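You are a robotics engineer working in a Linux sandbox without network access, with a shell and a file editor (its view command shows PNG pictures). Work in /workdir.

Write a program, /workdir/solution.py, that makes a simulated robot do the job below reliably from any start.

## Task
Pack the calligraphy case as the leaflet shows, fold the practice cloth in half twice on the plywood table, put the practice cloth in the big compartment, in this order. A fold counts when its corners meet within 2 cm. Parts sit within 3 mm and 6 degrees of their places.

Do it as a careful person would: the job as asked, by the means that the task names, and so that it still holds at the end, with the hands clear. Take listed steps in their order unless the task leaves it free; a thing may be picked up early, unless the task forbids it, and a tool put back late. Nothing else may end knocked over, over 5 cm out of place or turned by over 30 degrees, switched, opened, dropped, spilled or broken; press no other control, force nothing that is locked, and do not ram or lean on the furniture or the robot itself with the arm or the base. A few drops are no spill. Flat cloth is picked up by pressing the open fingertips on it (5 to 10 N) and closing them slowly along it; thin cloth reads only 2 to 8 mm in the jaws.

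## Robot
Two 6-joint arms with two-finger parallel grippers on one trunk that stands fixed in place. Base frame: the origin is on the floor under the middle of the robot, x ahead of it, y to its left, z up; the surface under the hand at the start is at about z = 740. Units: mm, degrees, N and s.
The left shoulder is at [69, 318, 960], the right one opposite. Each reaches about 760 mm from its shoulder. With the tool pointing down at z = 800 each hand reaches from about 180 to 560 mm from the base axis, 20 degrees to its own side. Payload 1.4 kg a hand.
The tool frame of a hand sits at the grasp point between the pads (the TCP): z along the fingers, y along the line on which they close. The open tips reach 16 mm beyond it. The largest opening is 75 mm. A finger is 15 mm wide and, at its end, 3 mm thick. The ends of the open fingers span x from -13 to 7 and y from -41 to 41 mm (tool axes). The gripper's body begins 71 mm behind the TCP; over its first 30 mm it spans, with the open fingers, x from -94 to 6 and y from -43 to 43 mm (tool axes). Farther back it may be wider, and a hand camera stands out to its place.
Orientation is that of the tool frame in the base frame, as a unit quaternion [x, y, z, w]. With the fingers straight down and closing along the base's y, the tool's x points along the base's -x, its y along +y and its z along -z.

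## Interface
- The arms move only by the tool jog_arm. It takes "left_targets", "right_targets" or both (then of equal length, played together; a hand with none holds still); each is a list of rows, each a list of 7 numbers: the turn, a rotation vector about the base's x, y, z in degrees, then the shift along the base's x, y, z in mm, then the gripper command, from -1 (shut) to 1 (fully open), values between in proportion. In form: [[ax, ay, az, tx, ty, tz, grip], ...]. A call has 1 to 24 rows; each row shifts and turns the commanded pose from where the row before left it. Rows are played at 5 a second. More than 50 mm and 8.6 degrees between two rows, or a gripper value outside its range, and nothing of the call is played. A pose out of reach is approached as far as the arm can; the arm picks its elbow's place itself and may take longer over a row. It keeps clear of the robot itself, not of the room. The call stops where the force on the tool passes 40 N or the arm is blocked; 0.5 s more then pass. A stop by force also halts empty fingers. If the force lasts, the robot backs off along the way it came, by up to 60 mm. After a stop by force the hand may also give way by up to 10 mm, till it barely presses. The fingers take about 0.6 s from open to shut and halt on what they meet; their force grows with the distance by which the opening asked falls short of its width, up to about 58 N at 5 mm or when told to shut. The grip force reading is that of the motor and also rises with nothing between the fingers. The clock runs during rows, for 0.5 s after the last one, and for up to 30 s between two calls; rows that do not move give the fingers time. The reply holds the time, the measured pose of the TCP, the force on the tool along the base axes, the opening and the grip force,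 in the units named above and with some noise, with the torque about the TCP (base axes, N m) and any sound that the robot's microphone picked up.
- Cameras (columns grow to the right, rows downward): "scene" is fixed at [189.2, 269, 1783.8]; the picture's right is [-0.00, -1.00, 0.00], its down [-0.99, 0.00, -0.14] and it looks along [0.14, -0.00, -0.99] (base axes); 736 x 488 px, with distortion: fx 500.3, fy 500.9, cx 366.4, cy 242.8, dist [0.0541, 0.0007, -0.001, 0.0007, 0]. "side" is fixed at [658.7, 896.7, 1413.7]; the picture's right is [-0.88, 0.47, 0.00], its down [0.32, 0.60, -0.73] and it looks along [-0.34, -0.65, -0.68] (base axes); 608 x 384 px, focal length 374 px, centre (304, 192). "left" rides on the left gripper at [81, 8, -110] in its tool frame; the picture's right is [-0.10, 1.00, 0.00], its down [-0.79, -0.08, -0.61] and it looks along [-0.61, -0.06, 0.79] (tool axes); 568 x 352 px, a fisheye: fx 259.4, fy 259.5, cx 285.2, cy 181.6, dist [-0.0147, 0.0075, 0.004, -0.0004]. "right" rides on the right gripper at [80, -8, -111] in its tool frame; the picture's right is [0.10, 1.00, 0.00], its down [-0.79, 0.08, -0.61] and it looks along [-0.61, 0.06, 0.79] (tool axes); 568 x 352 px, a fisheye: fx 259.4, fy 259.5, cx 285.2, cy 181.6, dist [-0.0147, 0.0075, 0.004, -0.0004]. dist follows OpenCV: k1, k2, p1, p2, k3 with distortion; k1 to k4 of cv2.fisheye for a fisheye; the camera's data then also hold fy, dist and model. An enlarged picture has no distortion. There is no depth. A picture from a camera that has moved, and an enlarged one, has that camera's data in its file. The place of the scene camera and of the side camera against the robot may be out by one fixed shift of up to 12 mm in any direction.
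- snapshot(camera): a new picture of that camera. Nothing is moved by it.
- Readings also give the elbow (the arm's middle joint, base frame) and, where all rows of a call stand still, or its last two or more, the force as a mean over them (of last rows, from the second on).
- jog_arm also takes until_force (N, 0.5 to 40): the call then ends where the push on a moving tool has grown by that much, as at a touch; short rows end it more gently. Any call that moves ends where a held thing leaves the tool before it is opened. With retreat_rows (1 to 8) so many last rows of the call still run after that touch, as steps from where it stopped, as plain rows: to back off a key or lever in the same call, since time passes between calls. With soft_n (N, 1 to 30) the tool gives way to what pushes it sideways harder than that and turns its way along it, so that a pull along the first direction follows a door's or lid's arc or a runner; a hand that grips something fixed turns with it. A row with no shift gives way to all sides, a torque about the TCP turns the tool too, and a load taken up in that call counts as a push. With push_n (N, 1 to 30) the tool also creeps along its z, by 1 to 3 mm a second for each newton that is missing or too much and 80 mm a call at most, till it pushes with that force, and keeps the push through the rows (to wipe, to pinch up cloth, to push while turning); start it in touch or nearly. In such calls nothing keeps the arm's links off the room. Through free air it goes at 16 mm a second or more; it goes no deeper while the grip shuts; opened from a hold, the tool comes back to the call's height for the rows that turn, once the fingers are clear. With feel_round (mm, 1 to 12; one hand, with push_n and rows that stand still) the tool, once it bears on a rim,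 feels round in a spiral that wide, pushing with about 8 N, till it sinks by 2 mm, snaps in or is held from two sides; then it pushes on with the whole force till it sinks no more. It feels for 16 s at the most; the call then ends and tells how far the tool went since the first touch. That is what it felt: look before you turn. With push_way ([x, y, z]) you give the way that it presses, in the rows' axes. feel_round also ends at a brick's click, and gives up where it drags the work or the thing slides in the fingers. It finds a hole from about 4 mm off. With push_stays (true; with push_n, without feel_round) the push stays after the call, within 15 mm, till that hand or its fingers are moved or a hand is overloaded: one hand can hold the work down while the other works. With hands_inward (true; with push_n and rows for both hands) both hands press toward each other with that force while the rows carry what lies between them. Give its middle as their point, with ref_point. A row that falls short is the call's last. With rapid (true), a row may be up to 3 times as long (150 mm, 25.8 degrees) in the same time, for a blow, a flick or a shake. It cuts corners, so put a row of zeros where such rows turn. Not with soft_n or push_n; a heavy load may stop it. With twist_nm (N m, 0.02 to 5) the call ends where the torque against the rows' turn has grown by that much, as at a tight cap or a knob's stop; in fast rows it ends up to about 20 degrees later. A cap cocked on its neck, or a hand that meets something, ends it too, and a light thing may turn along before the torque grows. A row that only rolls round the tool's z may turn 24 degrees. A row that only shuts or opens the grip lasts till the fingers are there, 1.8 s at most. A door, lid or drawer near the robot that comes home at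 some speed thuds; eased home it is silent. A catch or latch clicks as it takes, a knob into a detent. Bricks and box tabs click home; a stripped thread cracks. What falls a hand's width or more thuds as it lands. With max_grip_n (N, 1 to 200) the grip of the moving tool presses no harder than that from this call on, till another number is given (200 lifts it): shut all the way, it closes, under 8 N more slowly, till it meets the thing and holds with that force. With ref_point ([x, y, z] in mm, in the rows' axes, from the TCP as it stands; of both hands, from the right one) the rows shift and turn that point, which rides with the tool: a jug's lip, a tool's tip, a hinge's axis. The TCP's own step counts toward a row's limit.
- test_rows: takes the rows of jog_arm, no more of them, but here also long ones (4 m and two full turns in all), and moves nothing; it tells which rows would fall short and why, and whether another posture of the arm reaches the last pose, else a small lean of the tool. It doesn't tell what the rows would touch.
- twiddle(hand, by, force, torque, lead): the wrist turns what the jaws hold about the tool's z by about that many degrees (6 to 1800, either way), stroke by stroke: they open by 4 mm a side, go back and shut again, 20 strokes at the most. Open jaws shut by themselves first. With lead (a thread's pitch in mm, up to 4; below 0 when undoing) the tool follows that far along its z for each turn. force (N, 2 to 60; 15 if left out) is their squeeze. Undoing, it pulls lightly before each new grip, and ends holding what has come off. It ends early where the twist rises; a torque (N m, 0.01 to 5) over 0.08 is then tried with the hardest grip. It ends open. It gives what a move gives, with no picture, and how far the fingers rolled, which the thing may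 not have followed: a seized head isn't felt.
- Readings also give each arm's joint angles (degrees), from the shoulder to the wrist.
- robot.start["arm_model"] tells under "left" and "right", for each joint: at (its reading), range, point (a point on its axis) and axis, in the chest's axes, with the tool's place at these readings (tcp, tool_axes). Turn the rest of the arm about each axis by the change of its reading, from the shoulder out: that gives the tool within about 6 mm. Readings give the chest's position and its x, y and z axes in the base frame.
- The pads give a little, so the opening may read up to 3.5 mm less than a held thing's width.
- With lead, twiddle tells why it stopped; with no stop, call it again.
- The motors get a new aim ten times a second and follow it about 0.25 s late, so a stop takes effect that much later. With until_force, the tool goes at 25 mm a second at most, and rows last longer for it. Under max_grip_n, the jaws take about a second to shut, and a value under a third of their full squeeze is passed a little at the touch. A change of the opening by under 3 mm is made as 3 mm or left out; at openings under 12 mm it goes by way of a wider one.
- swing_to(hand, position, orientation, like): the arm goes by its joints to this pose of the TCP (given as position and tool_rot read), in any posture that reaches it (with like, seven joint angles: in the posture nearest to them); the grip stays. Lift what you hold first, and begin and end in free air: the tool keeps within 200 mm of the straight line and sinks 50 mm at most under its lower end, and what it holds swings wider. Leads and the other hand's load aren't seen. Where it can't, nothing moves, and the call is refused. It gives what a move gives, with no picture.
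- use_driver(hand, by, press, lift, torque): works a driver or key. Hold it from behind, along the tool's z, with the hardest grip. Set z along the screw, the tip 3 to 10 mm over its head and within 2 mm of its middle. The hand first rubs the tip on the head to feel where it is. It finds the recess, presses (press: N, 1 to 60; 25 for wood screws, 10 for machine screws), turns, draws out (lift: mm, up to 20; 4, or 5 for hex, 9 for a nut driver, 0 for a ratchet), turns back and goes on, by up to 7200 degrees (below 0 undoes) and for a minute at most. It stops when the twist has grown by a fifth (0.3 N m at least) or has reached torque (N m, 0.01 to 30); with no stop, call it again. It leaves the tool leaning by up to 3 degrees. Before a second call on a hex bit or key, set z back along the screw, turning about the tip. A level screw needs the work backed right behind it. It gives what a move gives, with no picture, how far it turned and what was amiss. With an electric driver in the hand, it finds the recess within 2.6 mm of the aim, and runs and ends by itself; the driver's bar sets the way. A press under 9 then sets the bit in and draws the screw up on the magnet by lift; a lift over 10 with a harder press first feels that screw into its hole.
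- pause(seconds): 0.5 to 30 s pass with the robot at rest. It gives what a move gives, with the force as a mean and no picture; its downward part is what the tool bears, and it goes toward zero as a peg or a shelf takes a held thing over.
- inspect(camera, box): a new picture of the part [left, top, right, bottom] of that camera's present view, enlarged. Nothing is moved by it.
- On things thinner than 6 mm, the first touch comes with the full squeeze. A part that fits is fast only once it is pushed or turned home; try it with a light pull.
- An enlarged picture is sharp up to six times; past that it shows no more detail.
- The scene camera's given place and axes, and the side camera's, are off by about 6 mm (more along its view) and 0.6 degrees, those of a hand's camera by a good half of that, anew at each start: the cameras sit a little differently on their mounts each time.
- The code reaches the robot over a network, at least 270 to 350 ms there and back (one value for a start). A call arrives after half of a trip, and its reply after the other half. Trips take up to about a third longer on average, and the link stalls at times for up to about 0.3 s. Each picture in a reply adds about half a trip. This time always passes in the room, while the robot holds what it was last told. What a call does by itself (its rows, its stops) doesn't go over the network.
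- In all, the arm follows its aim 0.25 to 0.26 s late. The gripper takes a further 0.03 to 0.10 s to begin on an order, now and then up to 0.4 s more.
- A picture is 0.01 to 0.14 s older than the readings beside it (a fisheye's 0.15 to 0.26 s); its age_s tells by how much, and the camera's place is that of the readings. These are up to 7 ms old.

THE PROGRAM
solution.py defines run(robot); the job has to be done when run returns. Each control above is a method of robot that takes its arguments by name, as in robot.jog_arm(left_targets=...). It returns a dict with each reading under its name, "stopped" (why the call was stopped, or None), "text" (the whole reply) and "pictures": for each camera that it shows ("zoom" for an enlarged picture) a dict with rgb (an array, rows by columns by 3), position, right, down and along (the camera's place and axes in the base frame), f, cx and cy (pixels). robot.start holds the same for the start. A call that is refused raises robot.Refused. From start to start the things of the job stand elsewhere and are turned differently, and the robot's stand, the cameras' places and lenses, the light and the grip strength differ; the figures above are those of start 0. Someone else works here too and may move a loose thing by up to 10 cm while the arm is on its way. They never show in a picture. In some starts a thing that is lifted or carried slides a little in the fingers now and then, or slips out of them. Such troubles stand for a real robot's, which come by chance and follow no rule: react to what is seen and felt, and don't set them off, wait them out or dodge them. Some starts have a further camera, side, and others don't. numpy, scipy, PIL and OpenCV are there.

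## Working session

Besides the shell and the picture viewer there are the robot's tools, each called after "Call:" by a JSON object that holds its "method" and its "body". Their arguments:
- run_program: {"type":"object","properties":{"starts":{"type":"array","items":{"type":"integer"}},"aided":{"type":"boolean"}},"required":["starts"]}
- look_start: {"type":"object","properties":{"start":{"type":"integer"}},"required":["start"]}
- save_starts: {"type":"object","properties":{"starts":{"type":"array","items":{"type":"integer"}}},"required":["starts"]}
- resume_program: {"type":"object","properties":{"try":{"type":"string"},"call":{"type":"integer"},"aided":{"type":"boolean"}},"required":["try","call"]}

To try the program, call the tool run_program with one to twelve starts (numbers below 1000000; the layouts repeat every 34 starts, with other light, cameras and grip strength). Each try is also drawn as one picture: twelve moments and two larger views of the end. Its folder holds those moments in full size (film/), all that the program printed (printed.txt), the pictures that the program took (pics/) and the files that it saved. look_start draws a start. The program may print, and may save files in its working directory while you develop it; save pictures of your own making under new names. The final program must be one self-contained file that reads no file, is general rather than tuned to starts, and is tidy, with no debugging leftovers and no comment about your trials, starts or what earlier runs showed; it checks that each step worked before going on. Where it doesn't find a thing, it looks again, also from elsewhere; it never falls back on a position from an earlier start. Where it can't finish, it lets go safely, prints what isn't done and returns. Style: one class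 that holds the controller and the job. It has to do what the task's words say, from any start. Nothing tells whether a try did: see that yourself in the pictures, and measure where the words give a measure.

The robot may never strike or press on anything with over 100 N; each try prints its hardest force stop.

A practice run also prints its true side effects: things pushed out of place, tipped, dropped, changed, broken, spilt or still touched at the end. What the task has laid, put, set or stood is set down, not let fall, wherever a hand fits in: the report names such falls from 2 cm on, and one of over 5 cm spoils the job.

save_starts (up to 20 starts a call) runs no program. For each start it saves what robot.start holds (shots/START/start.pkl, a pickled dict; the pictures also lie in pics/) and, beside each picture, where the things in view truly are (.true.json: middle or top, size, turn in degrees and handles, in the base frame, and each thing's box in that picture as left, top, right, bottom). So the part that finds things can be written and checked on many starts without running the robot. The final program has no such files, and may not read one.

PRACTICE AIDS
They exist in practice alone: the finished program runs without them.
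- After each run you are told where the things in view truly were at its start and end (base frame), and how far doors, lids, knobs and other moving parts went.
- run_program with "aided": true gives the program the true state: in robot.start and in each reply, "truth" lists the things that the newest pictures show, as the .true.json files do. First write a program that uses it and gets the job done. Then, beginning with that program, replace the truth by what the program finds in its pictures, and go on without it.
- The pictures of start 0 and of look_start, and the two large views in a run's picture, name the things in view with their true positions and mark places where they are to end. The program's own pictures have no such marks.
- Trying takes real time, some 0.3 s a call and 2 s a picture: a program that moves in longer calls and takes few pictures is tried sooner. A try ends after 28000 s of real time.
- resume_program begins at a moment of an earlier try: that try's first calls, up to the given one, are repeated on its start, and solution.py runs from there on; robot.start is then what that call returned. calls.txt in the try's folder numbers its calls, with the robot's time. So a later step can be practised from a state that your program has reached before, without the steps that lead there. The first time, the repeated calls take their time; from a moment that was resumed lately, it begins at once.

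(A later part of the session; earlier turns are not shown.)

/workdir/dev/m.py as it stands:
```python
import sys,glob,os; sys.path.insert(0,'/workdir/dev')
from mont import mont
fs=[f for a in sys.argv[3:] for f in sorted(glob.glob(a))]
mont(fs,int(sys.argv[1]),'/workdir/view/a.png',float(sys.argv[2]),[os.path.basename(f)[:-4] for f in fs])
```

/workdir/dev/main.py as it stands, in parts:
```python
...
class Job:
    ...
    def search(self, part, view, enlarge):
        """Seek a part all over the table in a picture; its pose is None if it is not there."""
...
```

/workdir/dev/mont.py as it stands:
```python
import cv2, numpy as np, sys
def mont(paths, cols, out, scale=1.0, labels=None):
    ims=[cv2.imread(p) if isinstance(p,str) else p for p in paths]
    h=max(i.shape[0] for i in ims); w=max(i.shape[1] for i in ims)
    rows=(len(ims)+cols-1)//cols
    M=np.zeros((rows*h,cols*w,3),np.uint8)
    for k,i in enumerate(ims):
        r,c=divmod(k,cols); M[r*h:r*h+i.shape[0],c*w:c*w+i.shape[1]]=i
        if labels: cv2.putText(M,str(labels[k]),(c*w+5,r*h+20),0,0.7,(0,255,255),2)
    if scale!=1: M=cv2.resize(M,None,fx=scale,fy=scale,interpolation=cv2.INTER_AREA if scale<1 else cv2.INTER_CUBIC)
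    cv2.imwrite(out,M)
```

Call:
{"method": "run_program", "body": {"starts": [8,42,76,110,144,178], "aided": true}}

```text
start 8: the program ran to its end; ended at 240 s after 131 calls; force stops 0; side effects: none; picture: runs/020_start8/film.png
truly, at the start (base frame, mm): beige writing brush middle [415.0, 511.0, 764.0], turned -90.0 degrees; brass paperweight middle [309.0, 628.0, 749.0], turned -150.0 degrees; brown writing brush middle [415.0, 471.0, 764.0], turned -90.0 degrees; brass paperweight middle [468.0, 607.0, 748.0], turned 84.0 degrees; ink stone middle [241.0, 368.0, 758.0], turned 178.0 degrees; black ink bottle middle [488.0, 426.0, 782.0], turned -90.0 degrees; stone seal middle [300.0, 383.0, 777.0], turned 105.0 degrees; seal paste pot middle [561.0, 360.0, 760.0], turned -113.0 degrees; ink stone cover middle [409.0, 389.0, 757.0], turned -90.0 degrees; paste pot cover middle [257.0, 462.0, 763.0], turned -46.0 degrees; practice cloth middle [414.0, 170.0, 741.0], its own corners [[240.0, 314.0, 741.0], [237.0, 40.0, 741.0], [580.0, 32.0, 741.0], [583.0, 305.0, 741.0]], 100% lying open; plywood table top [598.0, 155.0, 740.0], turned 90.0 degrees; big compartment top [398.0, -95.0, 744.0], turned -90.0 degrees; calligraphy case middle [398.0, -190.0, 753.0], turned -90.0 degrees; calligraphy parts board middle [415.0, 459.0, 750.0], turned -90.0 degrees
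truly, at the end (base frame, mm): beige writing brush middle [415.0, 511.0, 764.0], turned -90.0 degrees; brass paperweight middle [309.0, 628.0, 749.0], turned -150.0 degrees; brown writing brush middle [415.0, 471.0, 764.0], turned -90.0 degrees; brass paperweight middle [468.0, 607.0, 748.0], turned 84.0 degrees; ink stone middle [236.0, 370.0, 757.0], turned 172.0 degrees; black ink bottle middle [488.0, 426.0, 782.0], turned -90.0 degrees; stone seal middle [300.0, 383.0, 777.0], turned 105.0 degrees; seal paste pot middle [561.0, 360.0, 760.0], turned -113.0 degrees; ink stone cover middle [409.0, 389.0, 757.0], turned -90.0 degrees; paste pot cover middle [257.0, 462.0, 763.0], turned -46.0 degrees; practice cloth middle [377.0, 144.0, 745.0], its own corners [[480.0, 257.0, 741.0], [438.0, 43.0, 741.0], [465.0, 38.0, 741.0], [470.0, 237.0, 743.0]], 48% lying open; plywood table top [598.0, 155.0, 740.0], turned 90.0 degrees; big compartment top [398.0, -95.0, 744.0], turned -90.0 degrees; blue letter tile middle [438.0, -539.0, 780.0], turned -90.0 degrees; letter rail middle [371.0, -602.0, 759.0], turned -90.0 degrees; calligraphy parts board middle [415.0, 459.0, 750.0], turned -90.0 degrees
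ok

start 42: the program crashed; ended at 159 s after 83 calls; force stops 0; side effects: none; picture: runs/020_start42/film.png
truly, at the start (base frame, mm): beige writing brush middle [416.0, 511.0, 764.0], turned -91.0 degrees; brass paperweight middle [309.0, 628.0, 749.0], turned -150.0 degrees; brown writing brush middle [415.0, 471.0, 764.0], turned -91.0 degrees; brass paperweight middle [468.0, 607.0, 748.0], turned 84.0 degrees; ink stone middle [241.0, 368.0, 758.0], turned 178.0 degrees; black ink bottle middle [488.0, 426.0, 782.0], turned -90.0 degrees; stone seal middle [301.0, 382.0, 777.0], turned 105.0 degrees; seal paste pot middle [561.0, 360.0, 760.0], turned -113.0 degrees; ink stone cover middle [410.0, 388.0, 757.0], turned -90.0 degrees; paste pot cover middle [257.0, 462.0, 763.0], turned -46.0 degrees; practice cloth middle [414.0, 169.0, 741.0], its own corners [[240.0, 314.0, 741.0], [237.0, 40.0, 741.0], [580.0, 32.0, 741.0], [583.0, 305.0, 741.0]], 100% lying open; plywood table top [598.0, 155.0, 740.0], turned 90.0 degrees; big compartment top [398.0, -95.0, 744.0], turned -90.0 degrees; calligraphy parts board middle [415.0, 458.0, 750.0], turned -90.0 degrees; calligraphy case middle [398.0, -190.0, 753.0], turned -90.0 degrees
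truly, at the end (base frame, mm): beige writing brush middle [416.0, 511.0, 764.0], turned -91.0 degrees; brass paperweight middle [309.0, 628.0, 749.0], turned -150.0 degrees; brown writing brush middle [415.0, 471.0, 764.0], turned -91.0 degrees; brass paperweight middle [468.0, 607.0, 748.0], turned 84.0 degrees; ink stone middle [241.0, 368.0, 758.0], turned 178.0 degrees; black ink bottle middle [488.0, 426.0, 782.0], turned -90.0 degrees; stone seal middle [301.0, 382.0, 777.0], turned 105.0 degrees; seal paste pot middle [561.0, 360.0, 760.0], turned -113.0 degrees; ink stone cover middle [410.0, 388.0, 757.0], turned -90.0 degrees; paste pot cover middle [257.0, 462.0, 763.0], turned -46.0 degrees; practice cloth middle [368.0, 105.0, 749.0], its own corners [[260.0, 110.0, 741.0], [382.0, 33.0, 760.0], [433.0, 61.0, 743.0], [517.0, 185.0, 741.0]], 43% lying open; plywood table top [598.0, 155.0, 740.0], turned 90.0 degrees; big compartment top [398.0, -95.0, 744.0], turned -90.0 degrees; blue letter tile middle [438.0, -539.0, 780.0], turned -90.0 degrees; letter rail middle [371.0, -602.0, 759.0], turned -90.0 degrees; orange letter tile middle [438.0, -581.0, 780.0], turned -90.0 degrees
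Traceback (most recent call last):
  File "solution.py", line 30, in run
    j.travel(h,j.raised(h,T,50),gap); j.look(h); j.land({h:T},gap); j.rub([h],0,force,sl); g0=j.arms[h].gap; j.shot(f't{k}shut',cam=h)
    ~~~~~~~~^^^^^^^^^^^^^^^^^^^^^^^^
  File "/workdir/dev/main.py", line 1220, in travel
    done = self.move({hand: self.route(hand, T)}, 24 if arm.held else 36, grips)
  File "/workdir/dev/rig.py", line 53, in new
    r=old(*a,**k)
  File "/workdir/dev/main.py", line 1126, in move
    raise RuntimeError(f'a pose is out of the {hand} arm\'s reach')
RuntimeError: a pose is out of the left arm's reach

start 76: the program ran to its end; ended at 242 s after 131 calls; force stops 0; side effects: none; picture: runs/020_start76/film.png
truly, at the start (base frame, mm): beige writing brush middle [416.0, 511.0, 764.0], turned -91.0 degrees; brass paperweight middle [309.0, 628.0, 749.0], turned -150.0 degrees; brown writing brush middle [415.0, 471.0, 764.0], turned -91.0 degrees; brass paperweight middle [468.0, 607.0, 748.0], turned 84.0 degrees; ink stone middle [241.0, 368.0, 758.0], turned 178.0 degrees; black ink bottle middle [488.0, 426.0, 782.0], turned -90.0 degrees; stone seal middle [301.0, 382.0, 777.0], turned 105.0 degrees; seal paste pot middle [561.0, 360.0, 760.0], turned -113.0 degrees; ink stone cover middle [410.0, 388.0, 757.0], turned -90.0 degrees; paste pot cover middle [257.0, 462.0, 763.0], turned -46.0 degrees; practice cloth middle [414.0, 169.0, 741.0], its own corners [[240.0, 314.0, 741.0], [237.0, 40.0, 741.0], [580.0, 32.0, 741.0], [583.0, 305.0, 741.0]], 100% lying open; plywood table top [598.0, 155.0, 740.0], turned 90.0 degrees; big compartment top [398.0, -95.0, 744.0], turned -90.0 degrees; calligraphy parts board middle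 [415.0, 458.0, 750.0], turned -90.0 degrees; calligraphy case middle [398.0, -190.0, 753.0], turned -90.0 degrees
truly, at the end (base frame, mm): beige writing brush middle [416.0, 511.0, 764.0], turned -91.0 degrees; brass paperweight middle [309.0, 628.0, 749.0], turned -150.0 degrees; brown writing brush middle [415.0, 471.0, 764.0], turned -91.0 degrees; brass paperweight middle [468.0, 607.0, 748.0], turned 84.0 degrees; ink stone middle [240.0, 368.0, 758.0], turned 177.0 degrees; black ink bottle middle [488.0, 426.0, 782.0], turned -90.0 degrees; stone seal middle [301.0, 382.0, 777.0], turned 105.0 degrees; seal paste pot middle [561.0, 360.0, 760.0], turned -113.0 degrees; ink stone cover middle [410.0, 388.0, 757.0], turned -90.0 degrees; paste pot cover middle [257.0, 462.0, 763.0], turned -46.0 degrees; practice cloth middle [369.0, 180.0, 745.0], its own corners [[437.0, 309.0, 741.0], [458.0, 69.0, 741.0], [482.0, 98.0, 741.0], [437.0, 251.0, 743.0]], 48% lying open; plywood table top [598.0, 155.0, 740.0], turned 90.0 degrees; big compartment top [398.0, -95.0, 744.0], turned -90.0 degrees; calligraphy parts board middle [415.0, 458.0, 750.0], turned -90.0 degrees; blue letter tile middle [438.0, -539.0, 780.0], turned -90.0 degrees; letter rail middle [371.0, -602.0, 759.0], turned -90.0 degrees
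ok

start 110: the program crashed; ended at 95 s after 59 calls; force stops 0; side effects: none; picture: runs/020_start110/film.png
truly, at the start (base frame, mm): beige writing brush middle [416.0, 511.0, 764.0], turned -91.0 degrees; brass paperweight middle [309.0, 628.0, 749.0], turned -150.0 degrees; brown writing brush middle [415.0, 471.0, 764.0], turned -91.0 degrees; brass paperweight middle [468.0, 607.0, 748.0], turned 84.0 degrees; ink stone middle [241.0, 368.0, 758.0], turned 178.0 degrees; black ink bottle middle [488.0, 426.0, 782.0], turned -90.0 degrees; stone seal middle [301.0, 382.0, 777.0], turned 105.0 degrees; seal paste pot middle [561.0, 360.0, 760.0], turned -113.0 degrees; ink stone cover middle [410.0, 388.0, 757.0], turned -90.0 degrees; paste pot cover middle [257.0, 462.0, 763.0], turned -46.0 degrees; practice cloth middle [414.0, 169.0, 741.0], its own corners [[240.0, 314.0, 741.0], [237.0, 40.0, 741.0], [580.0, 32.0, 741.0], [583.0, 305.0, 741.0]], 100% lying open; plywood table top [598.0, 155.0, 740.0], turned 90.0 degrees; big compartment top [398.0, -95.0, 744.0], turned -90.0 degrees; calligraphy case middle [398.0, -190.0, 753.0], turned -90.0 degrees; calligraphy parts board middle [415.0, 458.0, 750.0], turned -90.0 degrees
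truly, at the end (base frame, mm): beige writing brush middle [416.0, 511.0, 764.0], turned -91.0 degrees; brass paperweight middle [309.0, 628.0, 749.0], turned -150.0 degrees; brown writing brush middle [415.0, 471.0, 764.0], turned -91.0 degrees; brass paperweight middle [468.0, 607.0, 748.0], turned 84.0 degrees; ink stone middle [241.0, 368.0, 758.0], turned 178.0 degrees; black ink bottle middle [488.0, 426.0, 782.0], turned -90.0 degrees; stone seal middle [301.0, 382.0, 777.0], turned 105.0 degrees; seal paste pot middle [561.0, 360.0, 760.0], turned -113.0 degrees; ink stone cover middle [410.0, 388.0, 757.0], turned -90.0 degrees; paste pot cover middle [257.0, 462.0, 763.0], turned -46.0 degrees; practice cloth middle [382.0, 94.0, 751.0], its own corners [[267.0, 114.0, 741.0], [392.0, 80.0, 756.0], [410.0, 34.0, 764.0], [546.0, 159.0, 741.0]], 46% lying open; plywood table top [598.0, 155.0, 740.0], turned 90.0 degrees; big compartment top [398.0, -95.0, 744.0], turned -90.0 degrees; blue letter tile middle [438.0, -539.0, 780.0], turned -90.0 degrees; letter rail middle [371.0, -602.0, 759.0], turned -90.0 degrees; calligraphy parts board middle [415.0, 458.0, 750.0], turned -90.0 degrees
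Traceback (most recent call last):
  File "solution.py", line 30, in run
    j.travel(h,j.raised(h,T,50),gap); j.look(h); j.land({h:T},gap); j.rub([h],0,force,sl); g0=j.arms[h].gap; j.shot(f't{k}shut',cam=h)
    ~~~~~~~~^^^^^^^^^^^^^^^^^^^^^^^^
  File "/workdir/dev/main.py", line 1220, in travel
    done = self.move({hand: self.route(hand, T)}, 24 if arm.held else 36, grips)
  File "/workdir/dev/rig.py", line 53, in new
    r=old(*a,**k)
  File "/workdir/dev/main.py", line 1126, in move
    raise RuntimeError(f'a pose is out of the {hand} arm\'s reach')
RuntimeError: a pose is out of the left arm's reach

start 144: the program ran to its end; ended at 253 s after 132 calls; force stops 0; side effects: none; picture: runs/020_start144/film.png
truly, at the start (base frame, mm): beige writing brush middle [416.0, 511.0, 764.0], turned -91.0 degrees; brass paperweight middle [309.0, 628.0, 749.0], turned -150.0 degrees; brown writing brush middle [415.0, 471.0, 764.0], turned -91.0 degrees; brass paperweight middle [468.0, 607.0, 748.0], turned 84.0 degrees; ink stone middle [241.0, 368.0, 758.0], turned 178.0 degrees; black ink bottle middle [488.0, 426.0, 782.0], turned -90.0 degrees; stone seal middle [301.0, 382.0, 777.0], turned 105.0 degrees; seal paste pot middle [561.0, 360.0, 760.0], turned -113.0 degrees; ink stone cover middle [410.0, 388.0, 757.0], turned -90.0 degrees; paste pot cover middle [257.0, 462.0, 763.0], turned -46.0 degrees; practice cloth middle [414.0, 169.0, 741.0], its own corners [[240.0, 314.0, 741.0], [237.0, 40.0, 741.0], [580.0, 32.0, 741.0], [583.0, 305.0, 741.0]], 100% lying open; plywood table top [598.0, 155.0, 740.0], turned 90.0 degrees; big compartment top [398.0, -95.0, 744.0], turned -90.0 degrees; calligraphy case middle [398.0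, -190.0, 753.0], turned -90.0 degrees; calligraphy parts board middle [415.0, 458.0, 750.0], turned -90.0 degrees
truly, at the end (base frame, mm): beige writing brush middle [416.0, 511.0, 764.0], turned -91.0 degrees; brass paperweight middle [309.0, 628.0, 749.0], turned -150.0 degrees; brown writing brush middle [415.0, 471.0, 764.0], turned -91.0 degrees; brass paperweight middle [468.0, 607.0, 748.0], turned 84.0 degrees; ink stone middle [238.0, 369.0, 758.0], turned 174.0 degrees; black ink bottle middle [488.0, 426.0, 782.0], turned -90.0 degrees; stone seal middle [301.0, 382.0, 777.0], turned 105.0 degrees; seal paste pot middle [561.0, 360.0, 760.0], turned -113.0 degrees; ink stone cover middle [410.0, 388.0, 757.0], turned -90.0 degrees; paste pot cover middle [257.0, 462.0, 763.0], turned -46.0 degrees; practice cloth middle [362.0, 162.0, 745.0], its own corners [[437.0, 301.0, 741.0], [413.0, 34.0, 741.0], [462.0, 49.0, 741.0], [447.0, 269.0, 741.0]], 50% lying open; plywood table top [598.0, 155.0, 740.0], turned 90.0 degrees; big compartment top [398.0, -95.0, 744.0], turned -90.0 degrees; calligraphy parts board middle [415.0, 458.0, 750.0], turned -90.0 degrees; blue letter tile middle [438.0, -539.0, 780.0], turned -90.0 degrees; letter rail middle [371.0, -602.0, 759.0], turned -90.0 degrees
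ok

start 178: the program ran to its end; ended at 249 s after 135 calls; force stops 0; side effects: none; picture: runs/020_start178/film.png
truly, at the start (base frame, mm): beige writing brush middle [416.0, 511.0, 764.0], turned -91.0 degrees; brass paperweight middle [309.0, 628.0, 749.0], turned -150.0 degrees; brown writing brush middle [415.0, 471.0, 764.0], turned -91.0 degrees; brass paperweight middle [468.0, 607.0, 748.0], turned 84.0 degrees; ink stone middle [241.0, 368.0, 758.0], turned 178.0 degrees; black ink bottle middle [488.0, 426.0, 782.0], turned -90.0 degrees; stone seal middle [301.0, 382.0, 777.0], turned 105.0 degrees; seal paste pot middle [561.0, 360.0, 760.0], turned -113.0 degrees; ink stone cover middle [410.0, 388.0, 757.0], turned -90.0 degrees; paste pot cover middle [257.0, 462.0, 763.0], turned -46.0 degrees; practice cloth middle [414.0, 169.0, 741.0], its own corners [[240.0, 314.0, 741.0], [237.0, 40.0, 741.0], [580.0, 32.0, 741.0], [583.0, 305.0, 741.0]], 100% lying open; plywood table top [598.0, 155.0, 740.0], turned 90.0 degrees; big compartment top [398.0, -95.0, 744.0], turned -90.0 degrees; calligraphy case middle [398.0, -190.0, 753.0], turned -90.0 degrees; calligraphy parts board middle [415.0, 458.0, 750.0], turned -90.0 degrees
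truly, at the end (base frame, mm): beige writing brush middle [416.0, 511.0, 764.0], turned -91.0 degrees; brass paperweight middle [309.0, 628.0, 749.0], turned -150.0 degrees; brown writing brush middle [415.0, 471.0, 764.0], turned -91.0 degrees; brass paperweight middle [468.0, 607.0, 748.0], turned 84.0 degrees; ink stone middle [241.0, 368.0, 758.0], turned 178.0 degrees; black ink bottle middle [488.0, 426.0, 782.0], turned -90.0 degrees; stone seal middle [301.0, 382.0, 777.0], turned 105.0 degrees; seal paste pot middle [561.0, 360.0, 760.0], turned -113.0 degrees; ink stone cover middle [410.0, 388.0, 757.0], turned -90.0 degrees; paste pot cover middle [257.0, 462.0, 763.0], turned -46.0 degrees; practice cloth middle [352.0, 190.0, 749.0], its own corners [[316.0, 302.0, 741.0], [365.0, 66.0, 741.0], [446.0, 74.0, 741.0], [416.0, 307.0, 741.0]], 40% lying open; plywood table top [598.0, 155.0, 740.0], turned 90.0 degrees; big compartment top [398.0, -95.0, 744.0], turned -90.0 degrees; calligraphy parts board middle [415.0, 458.0, 750.0], turned -90.0 degrees; blue letter tile middle [438.0, -539.0, 780.0], turned -90.0 degrees; letter rail middle [371.0, -602.0, 759.0], turned -90.0 degrees
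ok
```

```bash
cd /workdir; cat > dev/g.py <<'E'
import sys,re,glob
pat=sys.argv[2]; w=int(sys.argv[3]) if len(sys.argv)>3 else 160
for d in sorted(glob.glob('/workdir/runs/'+sys.argv[1]),key=lambda d:int(d.split('start')[-1])):
    print('==',d.split('/')[-1])
    for l in open(d+'/log.txt'):
        if re.search(pat,l):
            l=re.sub(r'np.float64\(([^)]*)\)',r'\1',l.rstrip()).replace('array',''); l=re.sub(r'\[ +','[',l); l=re.sub(r' +',' ',l); l=re.sub(r'\.0?(?=[ ,\])])','',l); l=l.replace(', ',',').replace(',741]',']'); print(l[:w])
E
python dev/g.py '020_*' 'TEST|HELD|CLOTH (hang|f1done)' 140; python dev/g.py '020_*' 'rub 0' 42 | tr '\n' ';' | sed 's/rub 0//g; s/==/\n/g'
```

```text
== 020_start8
[46 69] HELD [2.3,2.3]
[49 72] CLOTH hang [[451,311,763],[438,38,764],[459,23,780],[459,296,766]] 0.1 932.0
[57 98] CLOTH f1done [[435,308],[416,35],[414,20],[436,293,742]] 0.52 759.0
[65 114] TEST a 40 7 0 gap 0 0 moved [[1,-1],[6,2],[6,3],[1,-3]]
[77 140] TEST a 60 11 0 gap 7.2 4.2 moved [[20,-25],[8,38],[17,43],[20,-32]]
[90 163] TEST e 40 11 22 gap 5.7 1.9 moved [[6,-2],[3,-6],[1,-6],[3,-14]]
[102 186] TEST a 40 7 0 gap 8.7 1.9 moved [[2,-2],[4,2],[28,21],[12,-45]]
[114 209] TEST a 60 11 0 gap 11 10.6 moved [[13,-20],[4,24],[1,34],[9,-15]]
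[127 232] TEST e 40 11 22 gap 0 0 moved [[4,-0],[1,-2],[4,-6],[2,16]]
== 020_start42
[45 69] HELD [0,1.6]
[48 72] CLOTH hang [[275,118],[460,48,795],[530,17,773],[556,220]] 0.5 932.0
[58 100] CLOTH f1done [[271,118],[385,42,759],[441,67,742],[540,188]] 0.44 784.0
[66 117] TEST a 40 16 0 gap 0 0 moved [[-0,6],[0,0],[-0,3],[1,-2]]
[79 150] TEST a 74 11 0 gap 4.3 4.3 moved [[-6,-23],[-3,23],[-6,4],[-21,5]]
== 020_start76
[46 73] HELD [2.2,2.2]
[49 77] CLOTH hang [[458,312,764],[453,39,770],[471,34,770],[463,306,768]] 0.07 938.0
[57 99] CLOTH f1done [[437,316],[433,42],[442,38,743],[436,312,743]] 0.53 758.0
[65 115] TEST a 40 11 30 gap 1.9 1.9 moved [[8,-8],[17,17],[20,31],[16,-29]]
[77 138] TEST a 30 11 0 gap 2.2 2.2 moved [[2,-1],[2,3],[4,21],[1,0]]
[90 162] TEST e 52 11 38 gap 5 2.2 moved [[11,-8],[1,1],[2,-4],[-3,-26]]
[102 186] TEST a 40 11 30 gap 2.2 2.2 moved [[1,0],[2,3],[18,26],[8,-16]]
[114 209] TEST a 30 11 0 gap 2.5 2.5 moved [[0,0],[2,2],[3,24],[1,2]]
[127 233] TEST e 52 11 38 gap 3 3 moved [[3,-16],[6,16],[2,9],[-29,-5]]
== 020_start110
[46 68] HELD [0,2.2]
[49 72] CLOTH hang [[276,122],[489,75,799],[483,6,818],[570,230]] 0.52 934.0
[59 95] CLOTH f1done [[273,124],[398,91,756],[416,45,764],[552,170]] 0.46 793.0
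== 020_start144
[47 72] HELD [1.1,2.2]
[50 76] CLOTH hang [[459,296,762],[433,26,793],[475,22,783],[471,294,779]] 0.12 948.0
[58 97] CLOTH f1done [[434,304],[406,31],[439,29],[426,302,743]] 0.53 762.0
[66 116] TEST a 50 11 -20 gap 4.5 4.5 moved [[18,-33],[18,25],[19,35],[23,-58]]
[78 139] TEST a 50 7 0 gap 4.2 4.2 moved [[8,-13],[11,42],[4,44],[8,-15]]
[91 166] TEST e 40 16 22 gap 6.4 2.2 moved [[3,-1],[-0,-2],[-0,-3],[-14,-10]]
[103 195] TEST a 50 11 -20 gap 5.9 2.5 moved [[5,-6],[-0,-1],[12,21],[6,-3]]
[115 221] TEST a 50 7 0 gap 4.5 3.1 moved [[11,-19],[-2,37],[1,31],[9,-15]]
[128 245] TEST e 40 16 22 gap 2.5 1.7 moved [[4,-1],[0,0],[-0,-1],[-4,-19]]
== 020_start178
[45 68] HELD [2.2,2.2]
[48 72] CLOTH hang [[405,303,788],[433,40,789],[497,23,802],[493,289,779]] 0.3 935.0
[58 95] CLOTH f1done [[338,288],[359,36],[447,27],[452,300]] 0.53 769.0
[67 111] TEST e 36 11 16 gap 3 1.9 moved [[2,-1],[8,4],[4,21],[-17,-8]]
[79 135] TEST a 60 16 0 gap 10.4 10 moved [[5,-7],[-4,22],[-12,7],[2,-3]]
[92 160] TEST e 46 16 30 gap 6.3 2.2 moved [[-2,0],[-1,0],[3,12],[-46,1]]
[105 182] TEST e 36 11 16 gap 3 1.9 moved [[6,5],[-2,8],[-5,8],[1,-5]]
[118 214] TEST a 60 16 0 gap 3.7 3.7 moved [[4,-7],[6,24],[-13,26],[17,-8]]
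[131 240] TEST e 46 16 30 gap 3.7 3.3 moved [[-8,-7],[-9,0],[3,4],[-8,-24]]

 020_start8;[43 66]  True [1.9,2.3] dt 5.7 [([422;[62 111]  True [0] dt 4.8 [([412.1,16;[74 137]  True [7.2] dt 9.4 [([409.5,;[87 160]  True [5.7] dt 3.4 [([437.6,;[99 184]  True [8.7] dt 4 [([431.5,15;[111 206]  True [11] dt 4.9 [([433.2,;[124 230]  True [0] dt 3.5 [([447.9,1;
 020_start42;[42 65]  True [0,1.6] dt 3.5 [([417.1;[63 114]  True [0] dt 5.6 [([317.2,98;[75 144]  False [11.7] dt 12.2 [([341;[76 147]  True [4.3] dt 2.8 [([342 ,8;
 020_start76;[43 70]  True [2.2,2.2] dt 5.6 [([411;[62 113]  True [1.9] dt 4.8 [([416.9,;[74 136]  True [2.2] dt 4 [([433.6,13;[87 160]  True [5] dt 3.8 [([413.3,22;[99 184]  True [2.2] dt 3.6 [([427.7,;[111 206]  True [2.5] dt 3.5 [([434.4;[124 230]  True [3] dt 3.9 [([410.4,2;
 020_start110;[43 65]  True [0,2.2] dt 3.6 [([416.3;
 020_start144;[44 69]  True [1.1,5] dt 8.2 [([415.6;[63 114]  True [4.5] dt 8.8 [([406.6,;[75 136]  True [4.2] dt 5.6 [([409.8,;[88 164]  True [6.4] dt 3.4 [([421.2,;[100 193]  True [5.9] dt 9.2 [([422 ,;[112 219]  True [4.5] dt 8.8 [([411.5;[125 242]  True [2.5] dt 3.9 [([420.6;
 020_start178;[42 65]  True [6.3,3.7] dt 3.9 [([407;[64 108]  True [3] dt 3.5 [([349.3,16;[76 132]  True [10.4] dt 4.7 [([345.6;[89 157]  True [6.3] dt 3.6 [([327.3,;[102 179]  True [3] dt 3.5 [([352.5,1;[114 204]  False [5.9] dt 5.7 [([344.;[115 212]  True [3.7] dt 7.4 [([344.6;[128 238]  True [3.7] dt 3.7 [([324.1;
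```

```bash
cd /workdir; python dev/m.py 6 0.5 'runs/020_start42/x0[12]*.png' 'runs/020_start110/x0[12]*.png' 'runs/020_start178/x0[12]*.png' 'runs/020_start*/*f1done.png' 'runs/020_start8/*t2*' 'runs/020_start76/*t2*'
```

```text
(no output)
```

View /workdir/view/a.png

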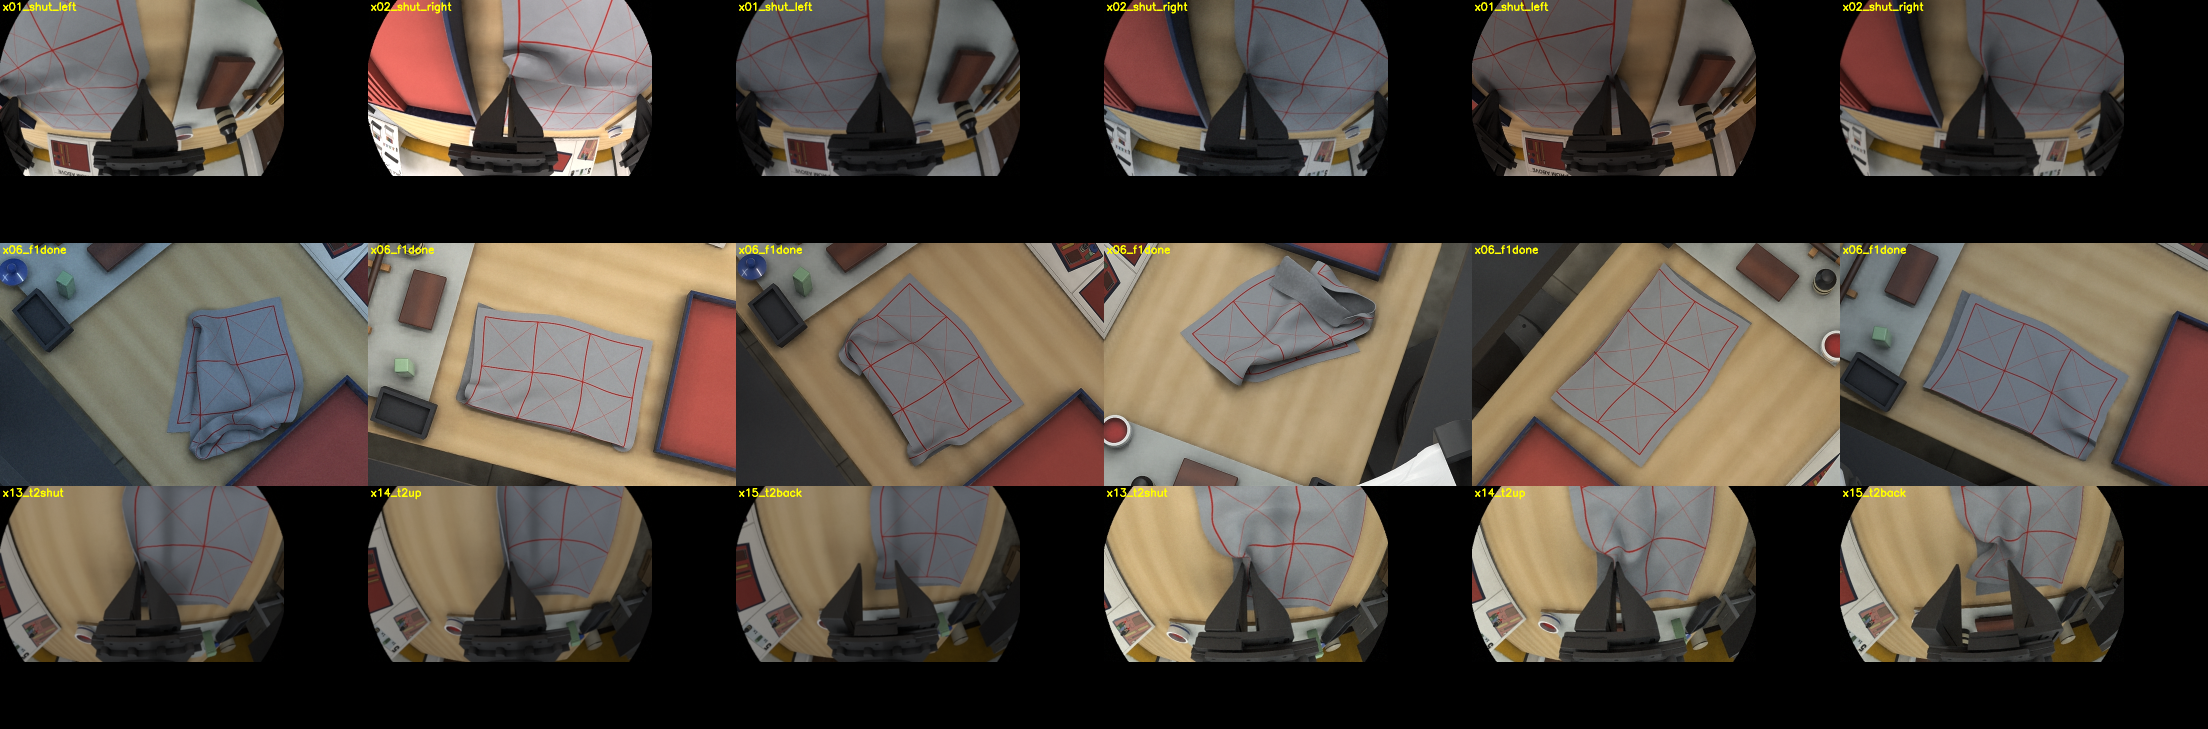

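```bash
cd /workdir; wc -l src/* dev/lab.py
```

```text
  189 src/10_geometry.py
  296 src/20_vision.py
  192 src/30_things.py
   60 src/35_ground.py
  268 src/37_search.py
  373 src/40_control.py
   75 src/50_find.py
  343 src/60_parts.py
  110 dev/lab.py
 1906 total
```

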